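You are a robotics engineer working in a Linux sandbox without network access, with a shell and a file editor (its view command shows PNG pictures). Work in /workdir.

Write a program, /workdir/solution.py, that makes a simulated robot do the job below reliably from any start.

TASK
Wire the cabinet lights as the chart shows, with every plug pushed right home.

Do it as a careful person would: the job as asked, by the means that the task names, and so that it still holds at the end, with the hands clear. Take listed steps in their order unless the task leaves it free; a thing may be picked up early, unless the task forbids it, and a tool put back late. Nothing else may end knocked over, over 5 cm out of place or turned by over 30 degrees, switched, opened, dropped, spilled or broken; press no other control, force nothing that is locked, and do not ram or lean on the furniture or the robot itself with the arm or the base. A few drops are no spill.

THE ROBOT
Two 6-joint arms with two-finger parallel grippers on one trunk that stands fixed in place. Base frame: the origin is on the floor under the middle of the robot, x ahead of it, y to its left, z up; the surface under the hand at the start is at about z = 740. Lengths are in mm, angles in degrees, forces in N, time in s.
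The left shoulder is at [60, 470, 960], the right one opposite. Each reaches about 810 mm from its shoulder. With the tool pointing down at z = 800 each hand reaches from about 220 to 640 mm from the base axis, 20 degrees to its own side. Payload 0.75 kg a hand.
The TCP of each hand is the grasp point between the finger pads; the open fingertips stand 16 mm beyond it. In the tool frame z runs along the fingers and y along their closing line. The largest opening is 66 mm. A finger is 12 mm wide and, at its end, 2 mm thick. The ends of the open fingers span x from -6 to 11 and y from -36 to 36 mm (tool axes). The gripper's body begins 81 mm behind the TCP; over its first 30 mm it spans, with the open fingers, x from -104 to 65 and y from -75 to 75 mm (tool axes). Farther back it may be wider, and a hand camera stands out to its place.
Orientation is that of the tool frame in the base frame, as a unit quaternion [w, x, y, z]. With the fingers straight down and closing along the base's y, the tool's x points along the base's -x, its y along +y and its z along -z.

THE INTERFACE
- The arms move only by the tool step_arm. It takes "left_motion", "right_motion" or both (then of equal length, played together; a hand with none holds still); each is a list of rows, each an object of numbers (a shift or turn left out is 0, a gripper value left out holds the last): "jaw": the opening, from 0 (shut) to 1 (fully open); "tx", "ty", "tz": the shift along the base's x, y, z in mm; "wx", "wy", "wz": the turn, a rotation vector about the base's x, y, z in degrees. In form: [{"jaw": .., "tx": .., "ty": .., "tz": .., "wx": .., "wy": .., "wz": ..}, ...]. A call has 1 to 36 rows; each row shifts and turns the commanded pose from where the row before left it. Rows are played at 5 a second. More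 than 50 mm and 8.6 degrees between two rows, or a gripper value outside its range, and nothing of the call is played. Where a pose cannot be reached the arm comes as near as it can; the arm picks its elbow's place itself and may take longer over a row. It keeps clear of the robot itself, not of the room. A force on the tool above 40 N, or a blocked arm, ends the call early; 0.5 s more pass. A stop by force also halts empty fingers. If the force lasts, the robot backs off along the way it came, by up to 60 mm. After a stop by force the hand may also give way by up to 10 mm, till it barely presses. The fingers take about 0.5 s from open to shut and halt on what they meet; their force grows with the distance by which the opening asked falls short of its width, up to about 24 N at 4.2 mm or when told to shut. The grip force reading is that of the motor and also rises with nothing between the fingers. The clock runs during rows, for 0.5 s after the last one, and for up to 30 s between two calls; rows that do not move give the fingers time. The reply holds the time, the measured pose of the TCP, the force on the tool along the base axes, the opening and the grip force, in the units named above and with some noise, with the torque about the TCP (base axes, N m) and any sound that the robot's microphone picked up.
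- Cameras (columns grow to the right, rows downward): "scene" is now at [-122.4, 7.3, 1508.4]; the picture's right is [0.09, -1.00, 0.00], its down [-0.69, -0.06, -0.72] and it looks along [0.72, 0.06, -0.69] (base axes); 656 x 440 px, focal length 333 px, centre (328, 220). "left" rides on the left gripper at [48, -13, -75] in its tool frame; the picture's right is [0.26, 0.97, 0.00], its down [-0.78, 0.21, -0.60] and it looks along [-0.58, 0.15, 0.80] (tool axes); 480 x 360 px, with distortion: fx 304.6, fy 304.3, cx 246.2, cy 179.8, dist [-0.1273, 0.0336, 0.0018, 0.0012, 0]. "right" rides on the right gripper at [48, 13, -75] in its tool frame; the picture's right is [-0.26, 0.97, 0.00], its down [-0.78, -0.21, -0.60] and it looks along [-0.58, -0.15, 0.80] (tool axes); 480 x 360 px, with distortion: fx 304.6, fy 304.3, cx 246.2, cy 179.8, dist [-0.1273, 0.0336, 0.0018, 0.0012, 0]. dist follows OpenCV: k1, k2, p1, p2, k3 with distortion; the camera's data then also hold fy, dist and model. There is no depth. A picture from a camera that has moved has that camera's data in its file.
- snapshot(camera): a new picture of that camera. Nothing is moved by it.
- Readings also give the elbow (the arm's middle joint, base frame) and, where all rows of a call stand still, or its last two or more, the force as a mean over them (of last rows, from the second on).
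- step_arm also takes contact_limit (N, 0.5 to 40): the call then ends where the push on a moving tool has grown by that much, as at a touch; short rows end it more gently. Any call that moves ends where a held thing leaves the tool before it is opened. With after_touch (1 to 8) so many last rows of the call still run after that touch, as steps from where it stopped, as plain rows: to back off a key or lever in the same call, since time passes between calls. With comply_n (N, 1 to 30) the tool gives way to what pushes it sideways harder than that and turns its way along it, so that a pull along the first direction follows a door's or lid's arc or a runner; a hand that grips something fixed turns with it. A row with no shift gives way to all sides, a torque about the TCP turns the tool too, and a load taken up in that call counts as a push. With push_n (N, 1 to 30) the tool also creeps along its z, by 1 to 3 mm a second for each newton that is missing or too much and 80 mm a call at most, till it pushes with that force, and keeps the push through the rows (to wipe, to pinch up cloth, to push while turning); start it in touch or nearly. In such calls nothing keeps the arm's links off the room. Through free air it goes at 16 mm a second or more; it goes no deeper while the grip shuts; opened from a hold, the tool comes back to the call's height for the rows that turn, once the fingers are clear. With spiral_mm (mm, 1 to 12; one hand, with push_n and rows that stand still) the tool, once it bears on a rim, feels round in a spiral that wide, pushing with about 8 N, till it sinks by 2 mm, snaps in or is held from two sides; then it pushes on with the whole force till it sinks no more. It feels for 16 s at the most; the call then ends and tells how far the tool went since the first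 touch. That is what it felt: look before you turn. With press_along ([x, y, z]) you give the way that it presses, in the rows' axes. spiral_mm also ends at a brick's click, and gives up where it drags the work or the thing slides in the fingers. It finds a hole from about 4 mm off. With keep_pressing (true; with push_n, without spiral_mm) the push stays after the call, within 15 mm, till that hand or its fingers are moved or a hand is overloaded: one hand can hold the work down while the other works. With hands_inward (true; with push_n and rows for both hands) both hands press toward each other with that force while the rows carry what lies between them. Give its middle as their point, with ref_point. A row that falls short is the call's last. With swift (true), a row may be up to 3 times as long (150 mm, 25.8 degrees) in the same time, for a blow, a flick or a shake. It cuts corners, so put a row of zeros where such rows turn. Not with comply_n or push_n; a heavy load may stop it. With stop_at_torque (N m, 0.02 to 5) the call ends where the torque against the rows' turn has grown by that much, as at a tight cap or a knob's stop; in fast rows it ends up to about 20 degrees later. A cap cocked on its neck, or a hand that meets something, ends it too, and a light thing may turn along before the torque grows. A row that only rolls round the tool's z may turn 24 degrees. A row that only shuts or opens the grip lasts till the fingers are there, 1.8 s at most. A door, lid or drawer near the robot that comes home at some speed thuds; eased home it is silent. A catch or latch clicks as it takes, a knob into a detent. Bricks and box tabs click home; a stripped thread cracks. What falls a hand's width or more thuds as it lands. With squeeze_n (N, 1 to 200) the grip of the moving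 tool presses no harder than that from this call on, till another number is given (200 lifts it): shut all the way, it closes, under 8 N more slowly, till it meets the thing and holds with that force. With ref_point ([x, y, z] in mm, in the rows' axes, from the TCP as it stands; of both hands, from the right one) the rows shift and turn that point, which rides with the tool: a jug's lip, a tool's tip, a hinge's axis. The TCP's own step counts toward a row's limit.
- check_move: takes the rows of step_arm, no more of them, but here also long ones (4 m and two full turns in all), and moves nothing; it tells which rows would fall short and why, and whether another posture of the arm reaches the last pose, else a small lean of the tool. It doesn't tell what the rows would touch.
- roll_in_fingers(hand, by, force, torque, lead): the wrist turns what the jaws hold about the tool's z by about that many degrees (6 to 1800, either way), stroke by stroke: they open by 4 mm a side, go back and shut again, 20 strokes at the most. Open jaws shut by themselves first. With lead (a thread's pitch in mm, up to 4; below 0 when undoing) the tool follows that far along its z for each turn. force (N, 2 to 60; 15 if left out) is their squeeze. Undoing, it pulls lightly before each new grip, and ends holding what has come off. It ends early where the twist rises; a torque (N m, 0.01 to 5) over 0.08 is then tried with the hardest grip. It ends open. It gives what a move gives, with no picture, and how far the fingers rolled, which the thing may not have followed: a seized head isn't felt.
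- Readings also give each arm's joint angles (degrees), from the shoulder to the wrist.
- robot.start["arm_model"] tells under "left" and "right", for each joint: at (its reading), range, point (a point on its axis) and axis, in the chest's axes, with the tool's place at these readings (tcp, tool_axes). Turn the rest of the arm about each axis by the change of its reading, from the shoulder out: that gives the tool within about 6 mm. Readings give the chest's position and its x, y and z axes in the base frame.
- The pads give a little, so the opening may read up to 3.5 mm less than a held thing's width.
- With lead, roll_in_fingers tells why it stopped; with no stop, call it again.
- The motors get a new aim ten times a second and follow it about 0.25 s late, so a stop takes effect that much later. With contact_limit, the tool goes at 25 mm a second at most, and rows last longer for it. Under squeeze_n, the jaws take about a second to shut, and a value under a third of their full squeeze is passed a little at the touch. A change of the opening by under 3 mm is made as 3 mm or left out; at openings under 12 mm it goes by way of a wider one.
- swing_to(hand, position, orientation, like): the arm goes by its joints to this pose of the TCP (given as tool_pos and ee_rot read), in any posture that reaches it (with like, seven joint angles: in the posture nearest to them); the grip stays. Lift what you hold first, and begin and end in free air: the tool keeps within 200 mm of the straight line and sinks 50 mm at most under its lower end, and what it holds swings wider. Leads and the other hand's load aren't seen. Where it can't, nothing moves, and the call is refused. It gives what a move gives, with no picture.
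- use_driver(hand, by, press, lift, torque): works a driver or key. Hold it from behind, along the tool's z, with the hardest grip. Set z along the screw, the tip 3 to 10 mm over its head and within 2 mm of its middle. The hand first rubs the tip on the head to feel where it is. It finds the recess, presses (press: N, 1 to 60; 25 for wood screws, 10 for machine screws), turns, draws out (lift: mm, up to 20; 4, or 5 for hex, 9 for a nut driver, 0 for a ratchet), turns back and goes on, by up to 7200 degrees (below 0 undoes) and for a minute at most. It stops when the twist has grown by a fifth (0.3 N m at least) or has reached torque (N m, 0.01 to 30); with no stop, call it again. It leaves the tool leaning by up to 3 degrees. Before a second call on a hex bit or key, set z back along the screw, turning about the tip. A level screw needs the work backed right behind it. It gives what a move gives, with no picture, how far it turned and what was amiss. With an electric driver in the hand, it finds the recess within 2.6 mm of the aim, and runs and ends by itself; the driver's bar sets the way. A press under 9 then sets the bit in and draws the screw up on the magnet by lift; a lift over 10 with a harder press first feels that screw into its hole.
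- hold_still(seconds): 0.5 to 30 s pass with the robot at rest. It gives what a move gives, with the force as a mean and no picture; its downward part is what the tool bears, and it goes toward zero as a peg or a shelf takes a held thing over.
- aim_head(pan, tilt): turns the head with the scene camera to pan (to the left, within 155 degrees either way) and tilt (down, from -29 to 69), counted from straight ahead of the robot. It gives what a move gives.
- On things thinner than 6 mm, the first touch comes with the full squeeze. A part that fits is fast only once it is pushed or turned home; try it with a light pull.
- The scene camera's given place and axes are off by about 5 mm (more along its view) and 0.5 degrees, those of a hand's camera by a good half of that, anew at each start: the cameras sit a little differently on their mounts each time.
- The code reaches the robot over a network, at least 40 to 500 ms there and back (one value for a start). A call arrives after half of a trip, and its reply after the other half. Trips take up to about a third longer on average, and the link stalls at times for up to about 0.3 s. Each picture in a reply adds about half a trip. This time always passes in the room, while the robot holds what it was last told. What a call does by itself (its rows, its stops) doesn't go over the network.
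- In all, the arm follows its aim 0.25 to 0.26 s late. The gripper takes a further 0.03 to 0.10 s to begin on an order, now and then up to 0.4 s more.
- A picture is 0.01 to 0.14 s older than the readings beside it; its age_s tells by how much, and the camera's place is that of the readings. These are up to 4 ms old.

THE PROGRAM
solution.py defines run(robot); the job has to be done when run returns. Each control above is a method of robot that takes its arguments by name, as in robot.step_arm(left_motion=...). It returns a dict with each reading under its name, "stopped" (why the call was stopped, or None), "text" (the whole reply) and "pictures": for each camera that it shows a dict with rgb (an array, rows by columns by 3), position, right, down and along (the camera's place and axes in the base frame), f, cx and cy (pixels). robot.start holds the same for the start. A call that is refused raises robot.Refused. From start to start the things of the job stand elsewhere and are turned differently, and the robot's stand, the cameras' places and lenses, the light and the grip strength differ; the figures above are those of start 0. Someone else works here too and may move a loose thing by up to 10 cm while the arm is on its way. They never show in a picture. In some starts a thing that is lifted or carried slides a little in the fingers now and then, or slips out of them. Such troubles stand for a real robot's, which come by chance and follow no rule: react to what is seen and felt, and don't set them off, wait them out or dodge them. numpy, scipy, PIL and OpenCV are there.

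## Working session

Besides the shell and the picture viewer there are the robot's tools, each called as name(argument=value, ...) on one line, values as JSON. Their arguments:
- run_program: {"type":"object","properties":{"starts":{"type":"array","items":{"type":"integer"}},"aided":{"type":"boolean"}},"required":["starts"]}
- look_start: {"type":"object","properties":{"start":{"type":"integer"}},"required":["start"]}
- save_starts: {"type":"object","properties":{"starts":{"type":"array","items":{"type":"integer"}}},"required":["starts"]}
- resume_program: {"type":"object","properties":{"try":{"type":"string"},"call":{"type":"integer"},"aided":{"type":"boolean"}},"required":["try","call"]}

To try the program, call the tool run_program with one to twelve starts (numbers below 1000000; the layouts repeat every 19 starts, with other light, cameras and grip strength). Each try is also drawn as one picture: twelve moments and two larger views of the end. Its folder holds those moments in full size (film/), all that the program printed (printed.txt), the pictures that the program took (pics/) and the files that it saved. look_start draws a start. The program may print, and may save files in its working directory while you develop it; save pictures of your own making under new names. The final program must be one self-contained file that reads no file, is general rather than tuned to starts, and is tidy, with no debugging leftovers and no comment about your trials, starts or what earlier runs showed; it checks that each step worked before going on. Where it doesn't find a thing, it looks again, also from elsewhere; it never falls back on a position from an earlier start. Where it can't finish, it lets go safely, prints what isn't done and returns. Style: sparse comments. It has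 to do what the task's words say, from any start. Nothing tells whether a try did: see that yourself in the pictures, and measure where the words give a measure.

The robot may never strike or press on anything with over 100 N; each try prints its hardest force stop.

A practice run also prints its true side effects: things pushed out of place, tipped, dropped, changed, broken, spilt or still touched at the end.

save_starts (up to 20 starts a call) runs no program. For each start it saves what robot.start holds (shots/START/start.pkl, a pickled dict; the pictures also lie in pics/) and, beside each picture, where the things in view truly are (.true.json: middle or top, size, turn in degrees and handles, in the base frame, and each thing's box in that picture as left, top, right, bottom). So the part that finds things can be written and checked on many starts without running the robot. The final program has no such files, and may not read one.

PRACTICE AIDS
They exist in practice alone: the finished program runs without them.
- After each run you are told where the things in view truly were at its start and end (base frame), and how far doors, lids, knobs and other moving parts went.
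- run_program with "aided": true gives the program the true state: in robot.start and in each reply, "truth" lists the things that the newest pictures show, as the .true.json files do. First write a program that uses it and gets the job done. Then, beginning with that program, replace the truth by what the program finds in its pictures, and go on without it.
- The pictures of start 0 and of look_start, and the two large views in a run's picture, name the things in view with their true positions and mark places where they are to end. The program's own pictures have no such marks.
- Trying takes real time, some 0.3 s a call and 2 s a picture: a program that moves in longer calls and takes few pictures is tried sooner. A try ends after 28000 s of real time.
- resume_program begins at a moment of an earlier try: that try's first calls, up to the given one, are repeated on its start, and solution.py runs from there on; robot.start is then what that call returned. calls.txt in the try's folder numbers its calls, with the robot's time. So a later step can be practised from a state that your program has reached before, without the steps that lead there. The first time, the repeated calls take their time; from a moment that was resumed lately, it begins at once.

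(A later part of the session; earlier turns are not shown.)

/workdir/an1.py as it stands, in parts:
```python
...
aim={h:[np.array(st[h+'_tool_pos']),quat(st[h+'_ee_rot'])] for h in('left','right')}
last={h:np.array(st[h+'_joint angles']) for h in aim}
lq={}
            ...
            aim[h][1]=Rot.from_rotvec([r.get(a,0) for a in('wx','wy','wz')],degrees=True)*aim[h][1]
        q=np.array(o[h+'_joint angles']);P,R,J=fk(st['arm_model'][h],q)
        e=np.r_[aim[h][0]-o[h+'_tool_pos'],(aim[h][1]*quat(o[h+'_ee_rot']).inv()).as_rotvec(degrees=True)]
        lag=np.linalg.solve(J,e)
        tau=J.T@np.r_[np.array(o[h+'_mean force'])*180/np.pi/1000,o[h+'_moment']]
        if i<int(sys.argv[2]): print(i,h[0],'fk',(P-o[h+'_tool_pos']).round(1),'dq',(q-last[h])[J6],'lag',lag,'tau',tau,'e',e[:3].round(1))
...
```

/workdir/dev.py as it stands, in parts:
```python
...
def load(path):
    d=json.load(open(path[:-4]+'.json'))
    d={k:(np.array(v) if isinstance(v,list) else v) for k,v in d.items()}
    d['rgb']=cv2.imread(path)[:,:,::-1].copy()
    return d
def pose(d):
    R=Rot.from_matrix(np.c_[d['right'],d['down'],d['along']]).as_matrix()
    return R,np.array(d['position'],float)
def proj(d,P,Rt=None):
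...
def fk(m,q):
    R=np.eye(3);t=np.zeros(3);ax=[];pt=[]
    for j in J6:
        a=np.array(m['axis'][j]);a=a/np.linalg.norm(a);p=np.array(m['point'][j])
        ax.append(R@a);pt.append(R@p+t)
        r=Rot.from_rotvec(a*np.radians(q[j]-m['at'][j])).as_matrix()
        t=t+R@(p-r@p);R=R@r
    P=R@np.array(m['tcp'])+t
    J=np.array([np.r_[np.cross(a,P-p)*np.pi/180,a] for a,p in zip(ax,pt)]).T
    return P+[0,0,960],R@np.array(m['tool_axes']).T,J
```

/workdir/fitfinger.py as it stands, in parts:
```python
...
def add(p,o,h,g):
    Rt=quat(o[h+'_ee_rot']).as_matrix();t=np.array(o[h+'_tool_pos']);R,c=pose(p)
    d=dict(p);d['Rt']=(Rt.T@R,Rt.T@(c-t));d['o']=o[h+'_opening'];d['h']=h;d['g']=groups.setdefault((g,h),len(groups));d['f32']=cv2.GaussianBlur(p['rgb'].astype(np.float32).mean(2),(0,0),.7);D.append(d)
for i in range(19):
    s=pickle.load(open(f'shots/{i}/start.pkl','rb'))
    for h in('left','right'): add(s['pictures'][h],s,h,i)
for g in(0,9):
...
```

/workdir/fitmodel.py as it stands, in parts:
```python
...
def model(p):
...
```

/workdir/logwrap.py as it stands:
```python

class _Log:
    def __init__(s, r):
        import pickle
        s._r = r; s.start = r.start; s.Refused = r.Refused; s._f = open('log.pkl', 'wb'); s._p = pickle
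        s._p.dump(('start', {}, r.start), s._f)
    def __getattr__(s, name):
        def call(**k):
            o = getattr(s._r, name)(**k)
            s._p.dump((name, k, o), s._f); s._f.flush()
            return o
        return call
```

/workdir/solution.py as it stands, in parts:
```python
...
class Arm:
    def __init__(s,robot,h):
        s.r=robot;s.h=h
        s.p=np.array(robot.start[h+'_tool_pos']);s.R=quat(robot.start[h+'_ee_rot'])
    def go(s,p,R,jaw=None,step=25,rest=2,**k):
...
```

View /workdir/v/a.png

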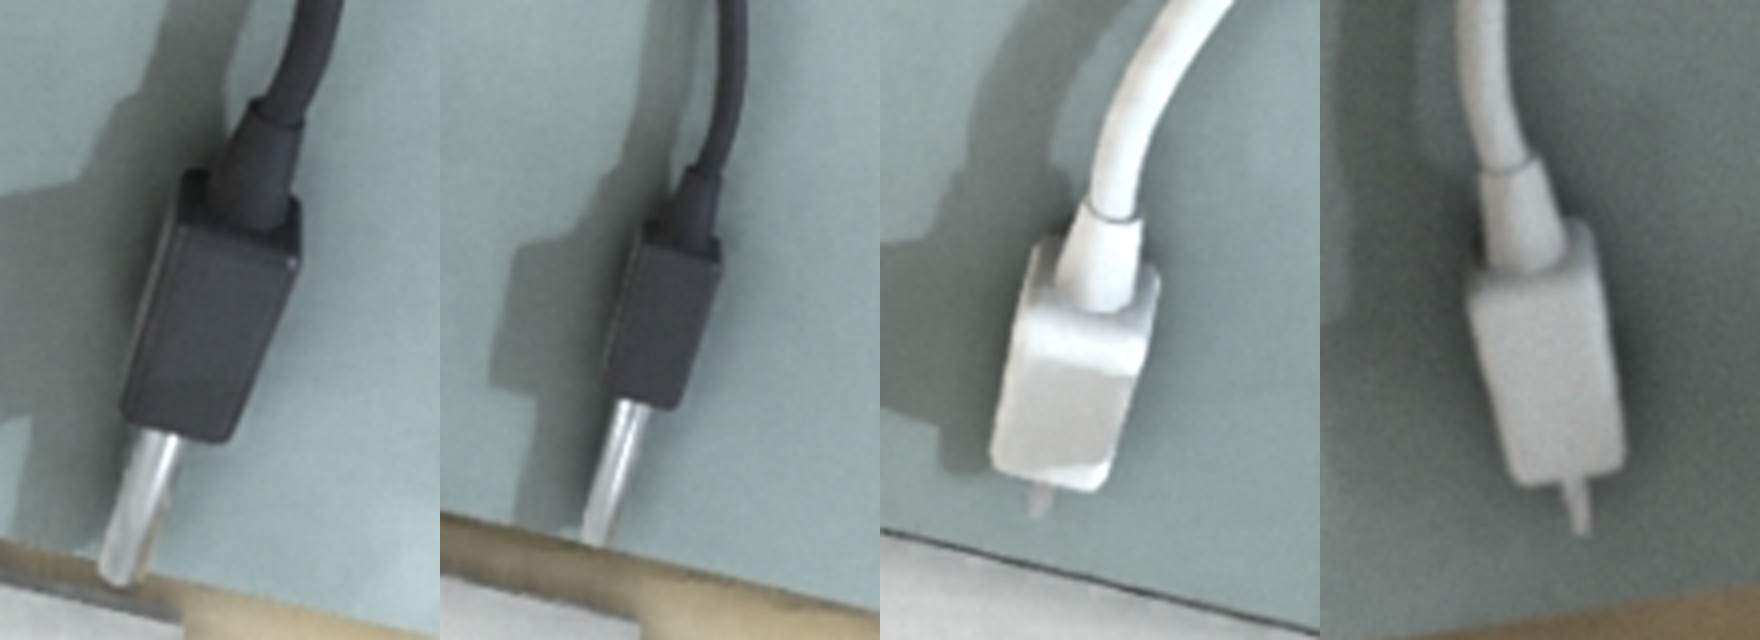

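```bash
cd /workdir; mkdir -p src; cat > src/a_geometry.py <<'EOF'
"""Wire the cabinet lights: carry each plug over the boxes and push it home in its socket.

All planning is done in the panel frame: x points into the sockets from the boxes' front faces,
y runs along the row of boxes to the left, z is up from the panel. Lengths in mm, angles in degrees.
"""
from collections import namedtuple

import cv2
import numpy as np
from scipy.spatial.transform import Rotation

# name: middle, width, colour
BOXES = {
    "driver": (280, 130, (135, 150, 170)),
    "switch": (155, 70, (30, 80, 190)),
    "lamp A": (60, 70, (170, 175, 185)),
    "splitter": (-75, 140, (215, 120, 45)),
    "lamp B": (-210, 70, (170, 175, 185)),
    "lamp C": (-310, 70, (170, 175, 185)),
}
SOCKETS = {
    "driver OUT": 250, "switch IN": 172, "switch OUT": 138, "splitter IN": -24,
    "lamp A": 60, "splitter A": -58, "splitter B": -92, "lamp B": -210, "splitter C": -126, "lamp C": -310,
}
CHART = [
    ("black", "driver OUT", "switch IN"),
    ("black", "switch OUT", "splitter IN"),
    ("white", "lamp A", "splitter A"),
    ("white", "splitter B", "lamp B"),
    ("white", "splitter C", "lamp C"),
]
SOCKET_KIND = {name: kind for kind, *names in CHART for name in names}
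BOX_DEPTH, BOX_HEIGHT, SOCKET_Z = 71.7, 24.6, 12.0
PANEL_Z = 758.0
PINS = {"black": (3.175, 30.0), "white": (1.75, 14.0)}
BODY_LENGTH, BODY_WIDTH, BOOT_LENGTH = 26.0, 13.0, 10.0
X, Y, Z = np.eye(3)


class Trouble(Exception):
    """A step that could not be done."""


def unit(v):
    return v / np.maximum(np.linalg.norm(v, axis=-1, keepdims=True), 1e-9)


def turn(vector):
    return Rotation.from_rotvec(vector, degrees=True).as_matrix()


def pose(position=(0, 0, 0), rotation=np.eye(3)):
    matrix = np.eye(4)
    matrix[:3, :3], matrix[:3, 3] = rotation, position
    return matrix


def inverse(matrix):
    return pose(-matrix[:3, :3].T @ matrix[:3, 3], matrix[:3, :3].T)


def carry(matrix, points):
    return np.asarray(points, float) @ matrix[:3, :3].T + matrix[:3, 3]


def nudged(matrix, step):
    """The pose shifted by step[:3] and turned about its own origin by step[3:], both in the outer axes."""
    return pose(matrix[:3, 3] + step[:3], turn(step[3:]) @ matrix[:3, :3])


def offset(start, end):
    twist = Rotation.from_matrix(end[:3, :3] @ start[:3, :3].T).as_rotvec(degrees=True)
    return np.r_[end[:3, 3] - start[:3, 3], twist]


def hand_pose(position, pitch=0.0, yaw=0.0):
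    """Fingers down, then leaning forward by pitch, then turned by yaw."""
    return pose(position, turn(yaw * Z) @ turn(-pitch * Y) @ np.diag([-1.0, 1.0, -1.0]))


def heading(matrix):
    return np.degrees(np.arctan2(matrix[1, 0], matrix[0, 0]))


EOF
cat > src/b_vision.py <<'EOF'
class View:
    """A picture with its lens, the camera's pose and a mask of what the fingers hide."""

    def __init__(self, picture):
        self.rgb = picture["rgb"].astype(np.float32)
        self.focal = np.array([picture["f"], picture.get("fy", picture["f"])])
        self.centre = np.array([picture["cx"], picture["cy"]])
        self.dist = np.array(picture.get("dist", np.zeros(5)), float)
        axes = np.column_stack([picture["right"], picture["down"], picture["along"]])
        self.camera = pose(picture["position"], Rotation.from_matrix(axes).as_matrix())
        self.clear = np.ones(self.rgb.shape[:2], np.float32)

    def pixels(self, points):
        """Pixels of points in the camera's frame; those far outside the lens's field are sent off the picture."""
        flat = points[..., :2] / np.maximum(points[..., 2:], 1e-3)
        x, y = flat[..., 0], flat[..., 1]
        r2 = np.minimum(x * x + y * y, 2.0)
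        k1, k2, p1, p2, _ = self.dist
        gain = 1 + k1 * r2 + k2 * r2 * r2
        near = r2 < 2.0
        bent = np.stack([x * gain + near * (2 * p1 * x * y + p2 * (r2 + 2 * x * x)),
                         y * gain + near * (p1 * (r2 + 2 * y * y) + 2 * p2 * x * y)], -1)
        return np.clip(bent * self.focal + self.centre, -8000, 8000)

    def project(self, points):
        return self.pixels(carry(inverse(self.camera), points))

    def shows(self, pixels):
        return sample(self.clear, pixels) > 0.99

    def flatten(self, xs, ys, z):
        """The level plane at height z as a picture, rows along xs, with the mask of where it is seen."""
        grid = np.stack(np.meshgrid(xs, ys, [z], indexing="ij"), -1)[:, :, 0]
        pixels = self.project(grid)
        return sample(self.rgb, pixels), self.shows(pixels)


def sample(image, pixels):
    count = pixels[..., 0].size
    flat = np.zeros((-(-count // 512) * 512 + 512, 2), np.float32)
    flat[:count] = pixels.reshape(-1, 2)
    values = cv2.remap(image, flat.reshape(-1, 512, 2), None, cv2.INTER_LINEAR)
    return values.reshape(len(flat), -1)[:count].reshape(pixels.shape[:-1] + image.shape[2:])


# Points on an object's edges. tint is the direction of the colour step going inward (zero: any step).
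Edges = namedtuple("Edges", "point tangent inward tint weight")
BRIGHT, DARK, ANY = np.full(3, 0.577), np.full(3, -0.577), np.zeros(3)


def edges(points, tangents, inwards, tint, weight=1.0):
    points = np.asarray(points, float)
    spread = [np.broadcast_to(np.asarray(part, float), points.shape) for part in (tangents, inwards, tint)]
    return Edges(points, *spread, np.full(len(points), weight))


def joined(groups):
    return Edges(*[np.concatenate(parts) for parts in zip(*groups)])


def subset(outline, keep):
    return Edges(*[part[keep] for part in outline])


def line_edges(start, end, inward, tint, weight=1.0, spacing=3.0):
    start, end = np.array(start, float), np.array(end, float)
    length = np.linalg.norm(end - start)
    steps = np.linspace(2.0, length - 2.0, max(2, int(length / spacing)))[:, None] / length
    return edges(start + steps * (end - start), unit(end - start), inward, tint, weight)


def ring_edges(middle, radius, first, second, count, tint, weight=1.0):
    angles = np.linspace(0, 2 * np.pi, count, endpoint=False)[:, None]
    outward = np.cos(angles) * first + np.sin(angles) * second
    return edges(middle + radius * outward, np.cross(np.cross(first, second), outward), -outward, tint, weight)


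def edge_normals(view, outline, placed):
    """Pixels and inward normals of edge points, for an object at the pose `placed` in the camera's frame."""
    pixels = view.pixels(carry(placed, outline.point))
    along = unit(view.pixels(carry(placed, outline.point + 0.05 * outline.tangent)) - pixels)
    inward = view.pixels(carry(placed, outline.point + 0.05 * outline.inward)) - pixels
    normals = np.column_stack([-along[:, 1], along[:, 0]])
    return pixels, normals * np.sign((normals * inward).sum(1))[:, None]


def edge_steps(view, outline, pixels, normals, span):
    """The colour step at each offset along each normal."""
    offsets = np.arange(-span - 1, span + 1.01, 0.5)
    across = np.column_stack([-normals[:, 1], normals[:, 0]])[:, None]
    line = pixels[:, None] + offsets[None, :, None] * normals[:, None]
    profile = sum(sample(view.rgb, line + side * across) for side in (-1, 0, 1)) / 3
    step = profile[:, 4:] - profile[:, :-4]
    steps = np.where(outline.tint.any(1)[:, None], (step * outline.tint[:, None]).sum(2), np.linalg.norm(step, axis=2))
    seen = view.shows(line)
    return offsets[2:-2], np.where(seen[:, 4:] & seen[:, :-4], steps, 0.0)


def find_edges(view, outline, pixels, normals, span):
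    offsets, steps = edge_steps(view, outline, pixels, normals, span + 0.5)
    best = np.argmax(np.sqrt(np.maximum(steps, 0)) * (1 - 0.3 * (offsets / span) ** 2), axis=1)
    best = np.clip(best, 1, len(offsets) - 2)
    rows = np.arange(len(best))
    before, peak, after = (steps[rows, best + k] for k in (-1, 0, 1))
    bend = np.minimum(before - 2 * peak + after, -1e-6)
    found = offsets[best] + 0.5 * np.clip(0.5 * (before - after) / bend, -2, 2)
    return found, np.where((before > 0) & (after > 0), np.clip((peak - 6) / 20, 0, 1), 0.0)


def best_shift(view, outline, pixels, normals, reach):
    """The shift of the whole outline in the picture that meets the most edges."""
    offsets, steps = edge_steps(view, outline, pixels, normals, 1.5 * reach)
    steps = np.sqrt(np.clip(steps, 0, 80)) * outline.weight[:, None]
    axis = np.arange(-reach, reach + 0.1)
    shifts = np.stack(np.meshgrid(axis, axis), -1).reshape(-1, 2)
    index = np.rint((normals @ shifts.T - offsets[0]) * 2).astype(int)
    score = np.take_along_axis(steps, np.clip(index, 0, len(offsets) - 1), 1).sum(0)
    return shifts[np.argmax(score * (1 - 0.1 * (shifts ** 2).sum(1) / reach ** 2))]


Fit = namedtuple("Fit", "values covariance support share")


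def fit_outline(view, outline_at, place, prior, reach=0, start=None, spans=(4, 3, 2, 2)):
    """Fit the parameters of place(), an object's pose in the camera's frame, to the edges in the picture."""
    information = np.linalg.inv(prior)
    values = np.zeros(len(prior)) if start is None else np.array(start, float)
    for number, span in enumerate(spans):
        outline = outline_at(place(values))
        pixels, normals = edge_normals(view, outline, place(values))
        if reach and number == 0 and len(pixels):
            pixels = pixels + best_shift(view, outline, pixels, normals, reach)
        seen = view.shows(pixels + 2 * normals) & view.shows(pixels - 2 * normals)
        if seen.sum() < 6:
            return Fit(values, prior, 0.0, 0.0)
        outline, pixels, normals = subset(outline, seen), pixels[seen], normals[seen]
        found, strength = find_edges(view, outline, pixels, normals, span)
        goal = (pixels * normals).sum(1) + found

        def misses(trial):
            return (view.pixels(carry(place(trial), outline.point)) * normals).sum(1) - goal

        for scale in (np.inf if reach and number == 0 else span, span / 2, span / 4):
            miss = misses(values)
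            slope = np.column_stack([(misses(values + step) - miss) / 0.01 for step in 0.01 * np.eye(len(values))])
            weight = strength * outline.weight / (1 + (miss / scale) ** 2)
            total = information + slope.T @ (slope * weight[:, None])
            values = values - np.linalg.solve(total, slope.T @ (weight * miss) + information @ values)
    support = (strength * outline.weight)[np.abs(misses(values)) < 1.0].sum()
    return Fit(values, np.linalg.inv(total), support, support / outline.weight.sum())


def label_edges(near, far, middle, half):
    z, left, right = BOX_HEIGHT + 0.5, middle + half, middle - half
    return [line_edges((near, right, z), (near, left, z), X, BRIGHT),
            line_edges((far, right, z), (far, left, z), -X, BRIGHT),
            line_edges((near, right, z), (far, right, z), Y, BRIGHT),
            line_edges((near, left, z), (far, left, z), -Y, BRIGHT)]


def panel_faces():
    """The printed and moulded edges of the boxes, each group with the direction from which it can be seen."""
    groups = []
    for name, (middle, width, _) in BOXES.items():
        left, right, back, top = middle + width / 2, middle - width / 2, BOX_DEPTH - 0.7, BOX_HEIGHT - 0.7
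        if name.startswith("lamp"):
            groups.append((ring_edges(np.array([44.6, middle, 25.7]), 24.8, X, Y, 40, BRIGHT), Z))
        else:
            groups += [(side, Z) for side in label_edges(37.1, 55.5, middle, width / 2 - 7)]
        groups += [(line_edges((back, right, top), (back, left, top), -X, ANY, 0.4, 5), -X),
                   (line_edges((0, left - 0.7, top), (back, left - 0.7, top), -Y, ANY, 0.4, 5), -Y),
                   (line_edges((0, right + 0.7, top), (back, right + 0.7, top), Y, ANY, 0.4, 5), Y),
                   (line_edges((0.7, right, 0.7), (0.7, left, 0.7), Z, ANY, 0.25, 5), -X)]
    for name, y in SOCKETS.items():
        groups += [(side, Z) for side in label_edges(3.85, 17.2, y, 12.15)]
        groups.append((ring_edges(np.array([0, y, SOCKET_Z]), PINS[SOCKET_KIND[name]][0] + 0.27, Y, Z, 12, DARK), -X))
    return joined([group for group, _ in groups]), np.concatenate([[face] * len(group.point) for group, face in groups])


PANEL_EDGES, PANEL_FACING = panel_faces()


def panel_outline(placed):
    to_camera = unit(inverse(placed)[:3, 3] - PANEL_EDGES.point)
    least = np.where(PANEL_FACING[:, 1] == 0, 0.3, 0.05)
    return subset(PANEL_EDGES, (to_camera * PANEL_FACING).sum(1) > least)


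def row_template(xs, ys):
    """The tops of the boxes as seen from above."""
    x, y = np.meshgrid(xs, ys, indexing="ij")
    image = np.full(x.shape + (3,), (130, 150, 150), np.float32)
    row = (x > 0) & (x < BOX_DEPTH)
    image[row & (abs(y) < 345)] = (80, 85, 85)
    for name, (middle, width, colour) in BOXES.items():
        image[row & (abs(y - middle) < width / 2)] = colour
        if name.startswith("lamp"):
            image[np.hypot(x - 44.6, y - middle) < 24.8] = (235, 235, 220)
        else:
            image[(abs(x - 46.3) < 9.2) & (abs(y - middle) < width / 2 - 7)] = 200
    for middle in SOCKETS.values():
        image[(abs(x - 10.5) < 6.7) & (abs(y - middle) < 12.2)] = 200
    return image


def detail(image, seen):
    seen = seen.astype(np.float32)
    mean = cv2.GaussianBlur(image * seen[..., None], (0, 0), 5) / (cv2.GaussianBlur(seen, (0, 0), 5)[..., None] + 1e-6)
    return (image - mean) * seen[..., None]


def match_row(view, reach, yaws):
    """Search the row of boxes near where the view's pose puts it; gives the camera's pose and the likeness."""
    xs, ys = np.arange(-20.0, 92, 2), np.arange(-380.0, 380, 2)
    template = row_template(xs, ys)
    template = detail(template, np.ones(template.shape[:2]))
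    wide_x, wide_y = np.arange(-20.0 - reach, 92 + reach, 2), np.arange(-380.0 - reach, 380 + reach, 2)
    given, best = view.camera, (None, -1.0)
    for yaw in yaws:
        view.camera = pose(given[:3, 3], turn(yaw * Z) @ given[:3, :3])
        image, seen = view.flatten(wide_x, wide_y, BOX_HEIGHT)
        image = detail(image, seen)
        energy = cv2.matchTemplate((image ** 2).sum(2), np.ones(template.shape[:2], np.float32), cv2.TM_CCORR)
        likeness = cv2.matchTemplate(image, template, cv2.TM_CCORR) / np.sqrt((energy + 1e6) * (template ** 2).sum())
        i, j = np.unravel_index(likeness.argmax(), likeness.shape)
        if likeness[i, j] > best[1]:
            best = (pose((reach - 2 * i, reach - 2 * j, 0)) @ view.camera, likeness[i, j])
    view.camera = given
    return best


def finger_outline(opening):
    groups = []
    for side in (1, -1):
        flip = np.array([1, side, 1])
        heel, toe = np.array([7.9, opening / 2, 16.2]) * flip, np.array([-1.8, opening / 2, 16.2]) * flip
        back = heel + 2.05 * side * Y
        groups += [line_edges(back, back + np.array([6.0, 13.1, -30]) * flip, -X, DARK),
                   line_edges(toe, toe + np.array([-12.5, 3.5, -35]) * flip, side * Y, DARK),
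                   line_edges(heel, toe, side * Y, DARK, spacing=1.8)]
    return joined(groups)


FINGER_PARTS = [
    [(7.9, 0, 16.2), (7.9, 2.1, 16.2), (-1.8, 0, 16.2), (18, 24, -33), (18, 4.5, -33), (-28, 7.3, -57), (-28, 40, -57)],
    [(x, y, z) for x, z in ((19, -31), (12, -26), (24, -45), (-28, -57), (-10, -30)) for y in (12, 75)],
]


def fill_hull(view, mask, points, value):
    """Paint the outline of a convex solid, given by its corners in the camera's frame."""
    pairs = np.triu_indices(len(points), 1)
    steps = np.linspace(0, 1, 5)[:, None, None]
    dense = points[pairs[0]] * steps + points[pairs[1]] * (1 - steps)
    hull = cv2.convexHull(np.rint(view.pixels(dense.reshape(-1, 3)) * 8).astype(np.int32))
    cv2.fillConvexPoly(mask, hull, value, cv2.LINE_8, 3)


def hide_fingers(view, mount, opening):
    for side in (1, -1):
        for part in FINGER_PARTS:
            corners = (np.array(part, float) + opening / 2 * Y) * [1, side, 1]
            fill_hull(view, view.clear, carry(inverse(mount), corners), 0.0)
    view.clear = cv2.erode(view.clear, np.ones((3, 3), np.uint8))


def plug_parts(kind):
    """Body, boot and pin as clouds of corners; x runs along the pin from the middle of the body."""
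    radius, length = PINS[kind]
    front = BODY_LENGTH / 2

    def rings(*sections):
        angles = np.linspace(0, 2 * np.pi, 16, endpoint=False)
        return np.array([(x, r * np.cos(a), r * np.sin(a)) for x, r in sections for a in angles])

    signs = np.array([(a, b, c) for a in (1, -1) for b in (1, -1) for c in (1, -1)])
    core = np.array([front, BODY_WIDTH / 2, BODY_WIDTH / 2]) - 1.3
    rounding = 1.3 * unit(np.array([X, Y, Z, X + Y, Y + Z, X + Z]))
    body = (signs[:, None] * (core + rounding)).reshape(-1, 3)
    boot = rings((-front, 4.6), (-front - BOOT_LENGTH, 3.0))
    pin = rings((front, radius), (front + length - 0.4 * radius, radius), (front + length, 0.6 * radius))
    return body, boot, pin


PLUG_PARTS = {kind: plug_parts(kind) for kind in PINS}
PLUG_TINT = {"black": DARK, "white": unit(np.array([1.0, 0.2, 0.4]))}


def plug_outline(kind, placed, pin_weight=0.5):
    """The plug's silhouette as seen from the camera."""
    parts = PLUG_PARTS[kind]
    flats = [(seen[:, :2] / seen[:, 2:] * 300).astype(np.float32) for seen in (carry(placed, part) for part in parts)]
    orders = [cv2.convexHull(flat, returnPoints=False)[:, 0] for flat in flats]
    groups = []
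    for number, (part, flat, order) in enumerate(zip(parts, flats, orders)):
        loop = np.r_[order, order[0]]
        lengths = np.r_[0, np.cumsum(np.linalg.norm(np.diff(flat[loop], axis=0), axis=1))]
        marks = np.linspace(0, lengths[-1], (64, 20, 36)[number], endpoint=False)
        side = np.searchsorted(lengths, marks, "right") - 1
        share = ((marks - lengths[side]) / np.diff(lengths)[side])[:, None]
        first, second = loop[side], loop[side + 1]
        points = part[first] + share * (part[second] - part[first])
        spots = flat[first] + share * (flat[second] - flat[first])
        keep = np.ones(len(points), bool) if number != 1 else points[:, 0] > part[:, 0].min() + 1
        for other in set(range(3)) - {number}:
            hull = flats[other][orders[other]]
            keep &= [cv2.pointPolygonTest(hull, (float(u), float(v)), True) < -0.7 for u, v in spots]
        tint, weight = (ANY, pin_weight) if number == 2 else (PLUG_TINT[kind], 1.0)
        tangents = unit(part[second] - part[first])
        groups.append(subset(edges(points, tangents, unit(part.mean(0) - points), tint, weight), keep))
    return joined(groups)


def hide_plug(view, kind, placed):
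    mask = np.ones_like(view.clear)
    for part in PLUG_PARTS[kind]:
        corners = np.rint(view.pixels(carry(placed, part)) * 8).astype(np.int32)
        cv2.fillConvexPoly(mask, cv2.convexHull(corners), 0.0, cv2.LINE_8, 3)
    view.clear = view.clear * cv2.erode(mask, np.ones((3, 3), np.uint8))


EOF
cat > src/c_arm.py <<'EOF'
ROW_KEYS = ("tx", "ty", "tz", "wx", "wy", "wz")
JOINTS = [0, 1, 3, 4, 5, 6]
FULL_OPENING = 66.0


def read_pose(reply, side):
    w, x, y, z = reply[side + "_ee_rot"]
    return pose(reply[side + "_tool_pos"], Rotation.from_quat([x, y, z, w]).as_matrix())


class Arm:
    """One arm with its camera. It learns from the pictures where the hand truly is, and moves it against friction."""

    def __init__(self, robot, side, base):
        self.robot, self.side, self.base = robot, side, base
        self.model = robot.start["arm_model"][side]
        self.chest = base @ pose(robot.start["chest position"], np.array(robot.start["chest axes"]).T)
        self.reply = robot.start
        self.mount = None
        # Errors of the readings: six joint offsets, then a pose error that wanders as the arm moves.
        self.errors = np.zeros(12)
        self.doubt = np.diag(np.r_[[0.7] * 3, [3.0] * 3, [12.0] * 3, [1.5] * 3] ** 2)
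        self.last_fix = None
        # Each joint stays put until its aim is a band away; slack is where the aim stands within that band.
        self.band = np.array([0.3, 0.8, 0.38, 0.2, 0.2, 0.15])
        self.slack = np.zeros(6)

    @property
    def reading(self):
        return self.base @ read_pose(self.reply, self.side)

    @property
    def angles(self):
        return np.array(self.reply[self.side + "_joint angles"])[JOINTS]

    @property
    def opening(self):
        return self.reply[self.side + "_opening"]

    @property
    def force(self):
        return self.base[:3, :3] @ self.reply.get(self.side + "_mean force", self.reply[self.side + "_ft_force"])

    @property
    def pose(self):
        return nudged(self.reading, self.error_map() @ self.errors)

    def chain(self, angles):
        """The tool's pose at these joint angles, and its motion for one degree of each joint."""
        frame, axes, points = self.chest, [], []
        for joint, angle in zip(JOINTS, angles):
            axis, point = unit(np.array(self.model["axis"][joint])), np.array(self.model["point"][joint])
            axes.append(frame[:3, :3] @ axis)
            points.append(carry(frame, point))
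            rotation = turn(axis * (angle - self.model["at"][joint]))
            frame = frame @ pose(point - rotation @ point, rotation)
        tool = frame @ pose(self.model["tcp"], Rotation.from_matrix(np.array(self.model["tool_axes"]).T).as_matrix())
        return tool, np.c_[np.radians(np.cross(axes, tool[:3, 3] - np.array(points))), axes].T

    @property
    def jacobian(self):
        return self.chain(self.angles)[1]

    def error_map(self):
        return np.c_[self.jacobian, np.eye(6)]

    def stretch(self, goal):
        """How far the wrist would be from the shoulder with the hand at the goal."""
        wrist = carry(nudged(goal, -self.error_map() @ self.errors), -200 * Z)
        return np.linalg.norm(wrist - carry(self.chest, self.model["point"][1]))

    def play(self, steps, opening=None, rest=2, **options):
        """Play rows of pose steps, given in the panel's axes."""
        before, jacobian = self.angles, self.jacobian
        to_base = self.base[:3, :3].T
        rows = [dict(zip(ROW_KEYS, map(float, np.r_[to_base @ step[:3], to_base @ step[3:]]))) for step in steps]
        rows += [{"tx": 0.0} for _ in range(rest)]
        if opening is not None:
            rows[0]["jaw"] = float(opening / FULL_OPENING)
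        self.reply = self.robot.step_arm(**{self.side + "_motion": rows}, **options)
        moved = self.angles - before
        asked = np.linalg.lstsq((jacobian + self.jacobian) / 2, sum(steps, np.zeros(6)), rcond=1e-3)[0]
        slack = np.where(abs(moved) > 0.25, self.band * np.sign(moved), self.slack + asked - moved)
        self.slack = np.clip(slack, -self.band, self.band)
        return self.reply

    def steps_for(self, change, pace=30.0):
        count = int(max(1, np.ceil(np.linalg.norm(change[:3]) / pace), np.ceil(np.linalg.norm(change[3:]) / 6)))
        return [change / count] * count

    def take_up(self, change):
        """The extra step that brings each joint's aim to the edge of its band, ready for this motion."""
        jacobian = self.jacobian
        wanted = np.linalg.lstsq(jacobian, change, rcond=1e-3)[0]
        edge = np.where(abs(wanted) > 0.02, self.band * np.sign(wanted), self.slack)
        return jacobian @ (edge - self.slack)

    def move(self, goal, opening=None, pace=30.0, rest=3, **options):
        change = offset(self.pose, goal)
        steps = self.steps_for(change, pace)
        steps[0] = steps[0] + self.take_up(change)
        return self.play(steps, opening, rest, **options)

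    def settle(self, goal, within=0.6, opening=None, tries=5):
        """Move until the hand is at the goal."""
        for _ in range(tries):
            self.move(goal, opening)
            miss = offset(self.pose, goal)
            if np.linalg.norm(miss[:3]) < within and np.linalg.norm(miss[3:]) < within:
                return True
        return False

    def jaws(self, opening, rest=5, **options):
        return self.play([], opening, rest, **options)

    def look(self):
        view = View(self.robot.snapshot(camera=self.side)["pictures"][self.side])
        return self.register(view)

    def register(self, view):
        if self.mount is None:
            self.mount = self.find_mount(view)
        hide_fingers(view, self.mount, self.opening)
        view.camera = self.pose @ self.mount
        return view

    def find_mount(self, view):
        """The camera's true place on the gripper, from where the open fingers show in its picture."""
        given = inverse(read_pose(self.reply, self.side)) @ view.camera
        outline = finger_outline(self.opening)
        fit = fit_outline(view, lambda _: outline, lambda shift: inverse(pose(shift) @ given),
                          np.eye(3) * 16.0, reach=24, spans=(10, 7, 5, 3, 2, 2))
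        if fit.share < 0.5:
            raise Trouble(f"the {self.side} camera does not show its fingers")
        return pose(fit.values) @ given

    def fix(self, view):
        """Correct the hand's pose by the boxes in the view; tells whether they were recognised."""
        first, doubt = self.last_fix is None, self.doubt.copy()
        if not first:
            travel = offset(self.last_fix, self.reading)
            way = np.linalg.norm(travel[:3]) / 100 + np.linalg.norm(travel[3:]) / 12
            doubt[6:, 6:] += np.diag(np.repeat([0.7 + 1.2 * way, 0.15 + 0.4 * way], 3) ** 2)
        mapping, guess = self.error_map(), self.pose
        prior = mapping @ doubt @ mapping.T

        def place(error):
            return inverse(nudged(guess, error) @ self.mount)

        if first:
            start = offset(guess, match_row(view, 50, np.arange(-9, 9.1, 1.5))[0] @ inverse(self.mount))
            fit = fit_outline(view, panel_outline, place, prior, 4, start, spans=(8, 6, 5, 4, 3, 3, 2, 2))
        else:
            fit = fit_outline(view, panel_outline, place, prior, reach=12)
        if fit.support < (80 if first else 15) or fit.share < 0.55:
            return False
        gain = doubt @ mapping.T @ np.linalg.inv(prior)
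        self.errors = self.errors + gain @ fit.values
        self.errors[6:] += offset(self.pose, nudged(guess, fit.values))
        self.doubt = doubt - gain @ (prior - fit.covariance) @ gain.T
        self.last_fix = self.reading
        view.camera = self.pose @ self.mount
        return True


def find_panel(picture):
    """The robot's base in the panel frame, from a picture of the scene camera, or None."""
    view = View(picture)
    given = view.camera
    view.camera = pose((-380, 0, -PANEL_Z)) @ given
    camera, likeness = match_row(view, 300, np.arange(-24, 25, 2.0))
    if likeness < 0.35:
        return None
    view.camera = camera
    view.camera, _ = match_row(view, 20, np.arange(-1.5, 1.6, 0.25))
    return view.camera @ inverse(given)


EOF
cat > build.sh <<'EOF'
#!/bin/bash
# usage: build.sh extra files
cd /workdir; cat src/a_geometry.py src/b_vision.py src/c_arm.py $(ls src/d_*.py 2>/dev/null) > core.py; cat core.py "$@" > solution.py
EOF
chmod +x build.sh; ./build.sh
cat > t1.py <<'EOF'
from core import *
import core,pickle,json,time
np.set_printoptions(precision=1,suppress=True,linewidth=200)
class R: pass
for i in range(19):
    s=pickle.load(open(f'shots/{i}/start.pkl','rb'));r=R();r.start=s
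    t=json.load(open(f'shots/{i}/pics/000_scene.true.json'))['things'];b=[x for x in t if x['name']=='black plug'][0]['centre']
    org=np.array([b[0]-159,b[1]-330,758]);t0=time.time()
    v=View(s['pictures']['scene']);v.camera=pose((-380,0,-758))@v.camera;lk=match_row(v,300,[0])[1]
    B=find_panel(s['pictures']['scene']);out=[i,'%.2f'%lk,inverse(B)[:3,3]-org,round(heading(B),1),round(time.time()-t0,1)]
    for h in('left','right'):
        a=Arm(r,h,B);v=View(s['pictures'][h]);g=inverse(read_pose(s,h))@v.camera
        try: v=a.register(v)
        except Trouble as e: out+=[e];continue
        ok=a.fix(v);out+=[h[0],(a.mount-g)[:3,3],ok,offset(a.reading,a.pose)]
    print(*out)
EOF
python3 t1.py
```

```text
0 0.52 [-53.   2.  -0.] -0.0 1.7 l [ 1.3  0.4 -2.2] True [12.7 -3.5 -1.8  1.9  0.8  2.5] r [-1.  -3.6 -0.1] True [17.5 -8.2 -1.7 -2.  -0.1  2.3]
1 0.55 [-56.9  12.1  -0. ] 0.2 1.7 l [ 3.3 -0.4 -4.8] True [ 4.9  4.1 -0.8 -2.1  2.5  0.1] r [ 1.3 -0.8 -0.8] True [2.7 4.1 0.7 2.5 2.  1.2]
2 0.56 [-62.8   8.1   0. ] 0.2 1.9 l [-3.4  2.3  2.7] True [-2.3  4.9 -0.8  1.3  2.3 -1.6] r [ 1.  -0.6 -1.8] True [ 3.3 -5.8 -2.5 -1.7 -0.4  1.1]
3 0.53 [-65.2  16.4   0. ] 0.5 2.0 l [ 1.6  2.5 -2.4] True [-3.7  2.2  0.2 -3.   0.5 -1.9] r [ 1.9  1.  -6. ] True [-3.2 12.5 -0.5  1.8 -0.9 -2.1]
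4 0.55 [-55.6  14.1   0. ] -0.3 1.9 l [2.4 0.4 0.2] True [ 8.4  4.8 -1.   2.1 -1.4 -2.2] r [2.5 3.7 1.1] True [11.3  8.1 -1.6  0.2 -0.6  0.9]
5 0.52 [-49.  10.   0.] -0.0 1.9 l [-0.   0.6  3.1] True [12.1 -0.  -1.1 -0.5  0.8  1.9] r [ 0.6 -0.7  4.8] True [14.3 -1.8 -0.5  0.4  1.3  2.1]
6 0.57 [-61.9  10.2   0. ] -0.3 1.7 l [-0.7 -1.   3.5] True [ 1.6  1.4  1.2 -1.3  1.7 -1. ] r [-0.8 -0.1 -3. ] True [-0.6 -2.9  1.4  2.   5.1 -4.5]
7 0.56 [-67.    6.1  -0. ] 0.2 1.7 l [-2.2  3.   4.5] True [-7.6 -4.5  0.4 -2.3  1.6 -3.7] r [-1.5 -3.4  3.3] True [-6.3 -1.   0.4  2.   0.4 -2.9]
8 0.59 [-65.2  19.9   0. ] -0.3 1.9 l [-0.3 -1.4  1.4] False [0. 0. 0. 0. 0. 0.] r [-0.2 -1.5 -1. ] False [0. 0. 0. 0. 0. 0.]
9 0.60 [-69.   4.  -0.] 0.0 1.6 l [-2.5  2.7 -1.2] True [ 1.8 -6.9 -0.9  4.4 -3.2 -2.3] r [-3.   2.5  1.3] True [-2.1 -4.2  1.1  2.3  2.1  1.7]
10 0.56 [-75.7   6.1   0. ] 0.7 1.7 l [ 0.3 -3.4 -2.7] True [-3.4 -5.7  0.1 -0.5 -0.6 -1.2] r [-4.2 -0.  -1.7] True [-7.9 -2.2 -7.2 -0.3  0.   1.9]
11 0.54 [-69.   6.   0.] 0.0 2.0 l [-2.5 -4.  -1.1] True [-2.9 -7.  -1.7 -1.2  0.3  0.7] r [-4.1  0.1 -1.4] True [ -2.  -10.3   0.8   0.2   4.7   0.8]
12 0.56 [-56.    9.8   0. ] 0.5 2.1 l [-0.5  3.6  0.1] True [14.2  5.2 -0.6  3.   1.4 -5. ] r [-3.4 -4.7  5. ] True [10.7  3.2  2.1  1.1  1.  -2.2]
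13 0.58 [-64.7   7.8  -0. ] 0.2 1.9 l [-3.7 -1.7 -2. ] True [ 0.6 -0.3  0.1 -1.6  3.4 -0. ] r [ 5.2 -0.4 -6.2] False [0. 0. 0. 0. 0. 0.]
14 0.57 [-65.   11.5  -0. ] 0.5 1.8 l [ 0.4 -2.1 -2.8] True [ 9.   4.  -1.1  2.4  1.   0.5] r [ 1.2 -1.5  0.9] False [0. 0. 0. 0. 0. 0.]
15 0.55 [-63.2  22.1   0. ] -0.5 1.8 l [ 0.3  0.5 -3.2] True [-0.8  8.1  1.3 -3.5  1.4 -1.2] r [ 1.  -2.9 -1.2] True [ 6.2 12.7 -1.9 -1.7 -1.5  0.9]
16 0.54 [-64.7   7.7   0. ] 0.2 1.7 l [-5.4  0.2  2. ] True [ 8.8 -1.2  0.5 -0.3  2.8 -0.9] r [ 3.  -1.5  1.5] False [0. 0. 0. 0. 0. 0.]
17 0.58 [-64.4   7.7   0. ] 0.3 1.6 l [2.4 1.8 1.4] True [ 7.1  0.4 -0.7  1.8  1.8  2. ] r [ 4.1  1.1 -5.6] False [0. 0. 0. 0. 0. 0.]
18 0.53 [-63.8   5.4   0. ] 0.5 1.6 l [ 2.9 -1.7  2.2] True [ 3.5 -4.7 -1.2  1.  -0.4 -3.2] r [-0.2  2.   1.3] False [0. 0. 0. 0. 0. 0.]
```

```bash
cd /workdir; cat > exp2.py <<'EOF'
np.set_printoptions(precision=2,suppress=True,linewidth=200)
def dbg(view,name,items):
    im=cv2.resize(view.rgb[:,:,::-1].astype(np.uint8),None,fx=2,fy=2,interpolation=cv2.INTER_CUBIC)
    for outline,placed in items:
        px=view.pixels(carry(placed,outline.point))
        for u,s in zip(px,view.shows(px)):
            if s: cv2.circle(im,tuple(((u*2+.5)*16).astype(int)),14,(0,0,255),-1,cv2.LINE_AA,4)
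    cv2.imwrite(name+'.png',im)
def truth(o,B):
    return [(t['name'][0],np.round(carry(B,t['centre']),1).tolist(),t.get('yaw'),t.get('tilt')) for t in o['truth'] if 'plug' in t['name']]
def fit_lying(view,kind,guess,reach=12):
    place=lambda v: inverse(view.camera)@nudged(guess,np.array([v[0],v[1],v[2],0,0,v[3]]))
    f=fit_outline(view,lambda T:plug_outline(kind,T),place,np.diag([10.,10,1.5,10])**2,reach)
    return view.camera@place(f.values),f
def fit_held(arm,view,kind,held):
    place=lambda v: inverse(arm.mount)@nudged(held,np.array([v[0],v[1],v[2],0,v[3],v[4]]))
    f=fit_outline(view,lambda T:plug_outline(kind,T),place,np.diag([2.,.5,2,3,.5])**2,6)
    return arm.mount@place(f.values),f
PITCH=12
def grasp_pose(plug,pitch,lift=0,back=0):
    h=hand_pose((0,0,0),pitch,heading(plug))
    h[:3,3]=carry(plug,(-2-back,0,0))+Z*(-6.5+1+5*np.sin(np.radians(pitch))+lift)-h[:3,:3]@[3,0,16.2]
    return h
def pick(a,kind,plug,tag):
    a.move(grasp_pose(plug,PITCH,90),36)
    for lift,back in((40,5),(8,0)):
        a.settle(grasp_pose(plug,PITCH,lift,back),1.5)
        v=a.look();plug,f=fit_lying(v,kind,plug,20);print('plug',plug[:3,3],heading(plug),f.share)
        T=inverse(v.camera)@plug;dbg(v,f'{tag}_lie{lift}',[(plug_outline(kind,T),T)])
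    g=grasp_pose(plug,PITCH);a.settle(g,.7,24);print('at',offset(g,a.pose),a.force)
    a.jaws(0,7);print('closed',a.opening,a.reply[a.side+'_grasp_force'],offset(g,a.pose))
    held=inverse(a.pose)@plug;held[1,3]=0
    held[:3,:3]=hand_pose((0,0,0),PITCH)[:3,:3].T
    v=a.look();h2,f=fit_held(a,v,kind,held);print('held',held[:3,3],offset(held,h2),f.share)
    T=inverse(a.mount)@h2;dbg(v,f'{tag}_held0',[(plug_outline(kind,T),T)])
    return h2
def put(a,kind,held,sock,tag):
    def at(x,z=0,y=SOCKETS[sock]): return pose((x-13-PINS[kind][1],y,SOCKET_Z+z))@inverse(held)
    def tip(): return carry(a.pose@held,(13+PINS[kind][1],0,0))-[0,SOCKETS[sock],SOCKET_Z]
    def see(n):
        nonlocal held
        v=a.look();h2,f=fit_held(a,v,kind,held);T=inverse(a.mount)@h2;items=[(plug_outline(kind,T),T)];c=v.clear.copy();hide_plug(v,kind,T)
        p=a.pose;ok=a.fix(v);print(n,'held',offset(held,h2),round(f.share,2),'fix',ok,offset(p,a.pose));held=h2
        T=inverse(v.camera);v.clear=c;dbg(v,f'{tag}_{n}',items+[(panel_outline(T),T)]);print('  tip',tip(),offset(at(0),a.pose)[3:])
    a.move(nudged(a.pose,np.r_[-10,0,50,0,0,0]))
    a.move(at(10,60),pace=15);see('high')
    o=a.robot.snapshot(camera='scene');print(truth(o,a.base))
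    a.move(at(-8,40));a.settle(at(-8,0),1);see('near')
    print(a.settle(at(-3,0),.4),tip());see('close')
    print(a.settle(at(-3,0),.4),tip())
    L=PINS[kind][1]
    for x in [2,6,L/2+3,L,L+3,L+6,L+9]:
        if x<=L: a.move(at(x),pace=3)
        else: a.play([np.r_[3.,0,0,0,0,0]],rest=3)
        print('push',x,tip(),offset(at(0),a.pose)[3:],a.force,np.array(a.reply[a.side+'_moment']),a.reply['stopped'],[l for l in a.reply['text'].split('\n') if 'sound' in l or 'heard' in l])
        if x in(6,L,L+9): see(f'in{int(x)}')
    a.play([np.r_[-9.,0,0,0,0,0]],rest=3);print('relaxed',tip(),a.force)
    a.jaws(26);a.look()
    a.move(nudged(a.pose,np.r_[-10,0,70,0,0,0]));a.look()
    o=a.robot.snapshot(camera='scene');print(truth(o,a.base))
def run(robot):
    robot=_Log(robot)
    B=find_panel(robot.start['pictures']['scene'])
    L,R=Arm(robot,'left',B),Arm(robot,'right',B)
    for a in(L,R): a.register(View(robot.start['pictures'][a.side]))
    R.move(hand_pose((20,-400,260)))
    L.move(hand_pose((0,160,130),PITCH));print(L.fix(L.look()),offset(L.reading,L.pose))
    held=pick(L,'black',pose((212,320,6.5)),'a')
    put(L,'black',held,'driver OUT','a')
    L.move(hand_pose((0,60,130),PITCH),66);print(L.fix(L.look()),offset(L.reading,L.pose))
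    held=pick(L,'white',pose((212,30,6.5)),'b')
    put(L,'white',held,'lamp A','b')
    L.move(hand_pose((60,0,200),0),66);L.look()
EOF
./build.sh exp2.py logwrap.py
```

```text
(no output)
```

run_program(starts=[0], aided=true)

```text
start 0: the program ran to its end; ended at 154 s after 115 calls; force stops 0; side effects: none; picture: runs/004_start0/film.png
truly, at the start (base frame, mm): black lead middle [463.0, 350.0, 761.0]; black plug middle [562.0, 390.0, 764.0], turned -90.0 degrees; black plug middle [562.0, 310.0, 764.0], turned -90.0 degrees; black lead middle [463.0, 205.0, 761.0]; black plug middle [562.0, 245.0, 764.0], turned -90.0 degrees; black plug middle [562.0, 165.0, 764.0], turned -90.0 degrees; white lead middle [463.0, 60.0, 761.0]; white plug middle [554.0, 100.0, 764.0], turned -90.0 degrees; white plug middle [554.0, 20.0, 764.0], turned -90.0 degrees; white lead middle [463.0, -85.0, 761.0]; white plug middle [554.0, -45.0, 764.0], turned -90.0 degrees; white plug middle [554.0, -125.0, 764.0], turned -90.0 degrees; white lead middle [463.0, -230.0, 761.0]; white plug middle [554.0, -190.0, 764.0], turned -90.0 degrees; white plug middle [554.0, -270.0, 764.0], turned -90.0 degrees; light panel middle [403.0, 60.0, 762.0], turned -90.0 degrees
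truly, at the end (base frame, mm): black lead middle [376.0, 355.0, 776.0]; black plug middle [327.0, 320.0, 771.0], turned -90.0 degrees; black plug middle [520.0, 291.0, 764.0], turned 63.0 degrees; black lead middle [463.0, 205.0, 761.0]; black plug middle [562.0, 245.0, 764.0], turned -90.0 degrees; black plug middle [562.0, 165.0, 764.0], turned -90.0 degrees; white lead middle [356.0, 82.0, 780.0]; white plug middle [324.0, 130.0, 772.0], turned -89.0 degrees; white plug middle [483.0, 4.0, 764.0], turned -78.0 degrees; white lead middle [463.0, -85.0, 761.0]; white plug middle [554.0, -45.0, 764.0], turned -90.0 degrees; white plug middle [554.0, -125.0, 764.0], turned -90.0 degrees; white lead middle [463.0, -230.0, 761.0]; white plug middle [554.0, -190.0, 764.0], turned -90.0 degrees; white plug middle [554.0, -270.0, 764.0], turned -90.0 degrees; light panel middle [403.0, 60.0, 762.0], turned -90.0 degrees
81036 0.8343301247504527
at [-1.13  1.6  -0.19  0.32  0.08 -0.04] [13.65 -9.57 -1.19]
closed 12.1 23.7 [-3.93  1.   -0.08  0.35  0.77 -0.26]
held [-3.93  0.   12.94] [ 2.05  0.32  0.06 -0.   -0.55 -0.23] 0.6973271632006665
high held [ 0.87 -0.23 -0.75 -0.   -1.32 -0.21] 0.66 fix True [ 0.29  0.27 -0.31 -0.07  0.09  0.04]
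  tip [16.81 -2.1  80.99] [ 0.2  -2.89 -0.01]
[('b', [-23.0, 258.0, 13.0], -90.0, 91), ('b', [212.0, 103.0, 6.0], -90.0, 90), ('w', [-19.0, 66.0, 93.0], -90.0, 92), ('w', [183.0, -51.0, 9.0], 79.0, 88), ('w', [204.0, -107.0, 6.0], -90.0, 90), ('w', [204.0, -187.0, 6.0], -90.0, 90), ('w', [204.0, -252.0, 6.0], -90.0, 90), ('w', [204.0, -332.0, 6.0], -90.0, 90)]
near held [-0.38 -0.02  0.31  0.    2.04 -0.01] 0.74 fix True [-0.24  0.13 -0.38  0.11 -0.09 -0.26]
  tip [-7.73  1.61 -1.65] [0.16 2.21 0.16]
False [-1.52 -0.51  0.51]
close held [-0.15  0.18  0.05  0.   -0.6   0.33] 0.6 fix True [ 0.24 -0.2   0.38  0.05  0.02 -0.14]
  tip [-1.13 -0.75  1.15] [-0.2  -0.37 -0.46]
False [-4.05  1.15 -0.3 ]
push 2 [ 1.98 -1.56  0.65] [-0.47 -0.25 -0.03] [-5.43  5.04  3.58] [0.11 0.06 0.03] None []
push 6 [ 4.37  0.12 -1.  ] [0.21 0.46 0.16] [-7.04  5.47  2.67] [-0.23 -0.06 -0.08] None []
in6 held [-0.06 -0.   -0.05 -0.    1.84 -0.12] 0.74 fix True [-0.46  0.13 -0.18 -0.04 -0.05 -0.07]
  tip [ 3.95  0.26 -1.96] [0.15 2.24 0.22]
push 10.0 [ 5.42  0.4  -1.61] [ 0.29  0.32 -0.23] [-2.05 -3.35 -3.07] [0.2  0.31 0.19] None []
push 14.0 [ 9.99  0.28 -2.11] [ 0.62  0.33 -0.07] [-17.21  10.37   4.92] [-0.22  0.01  0.09] None []
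in14 held [ 0.06  0.07 -0.02  0.    0.12 -0.08] 0.7 fix True [-0.17 -0.03  0.23 -0.22 -0.04  0.12]
  tip [ 9.76  0.38 -1.9 ] [0.38 0.4  0.13]
push 17.0 [10.51  0.48 -1.79] [0.48 0.54 0.26] [-21.21  12.89   9.07] [-0.15 -0.07  0.13] None []
push 20.0 [10.71  0.2  -2.06] [0.73 0.88 0.18] [-25.    15.55  10.88] [-0.16 -0.06  0.13] None []
push 23.0 [11.06 -0.01 -2.53] [ 0.76  1.   -0.05] [-28.27  16.43  13.19] [-0.12  0.    0.1 ] None []
in23 held [ 0.32  0.01 -0.49 -0.   -0.83 -0.16] 0.65 fix True [-0.43 -0.14 -0.07 -0.05  0.02  0.03]
  tip [10.22 -0.07 -1.81] [0.67 0.19 0.13]
relaxed [10.19 -0.04 -1.86] [-14.79   2.26  13.18]
[('b', [-23.0, 258.0, 13.0], -90.0, 91), ('b', [212.0, 103.0, 6.0], -90.0, 90), ('w', [-26.0, 68.0, 14.0], -89.0, 89), ('w', [133.0, -58.0, 6.0], -78.0, 90), ('w', [204.0, -107.0, 6.0], -90.0, 90), ('w', [204.0, -187.0, 6.0], -90.0, 90), ('w', [204.0, -252.0, 6.0], -90.0, 90), ('w', [204.0, -332.0, 6.0], -90.0, 90)]
```

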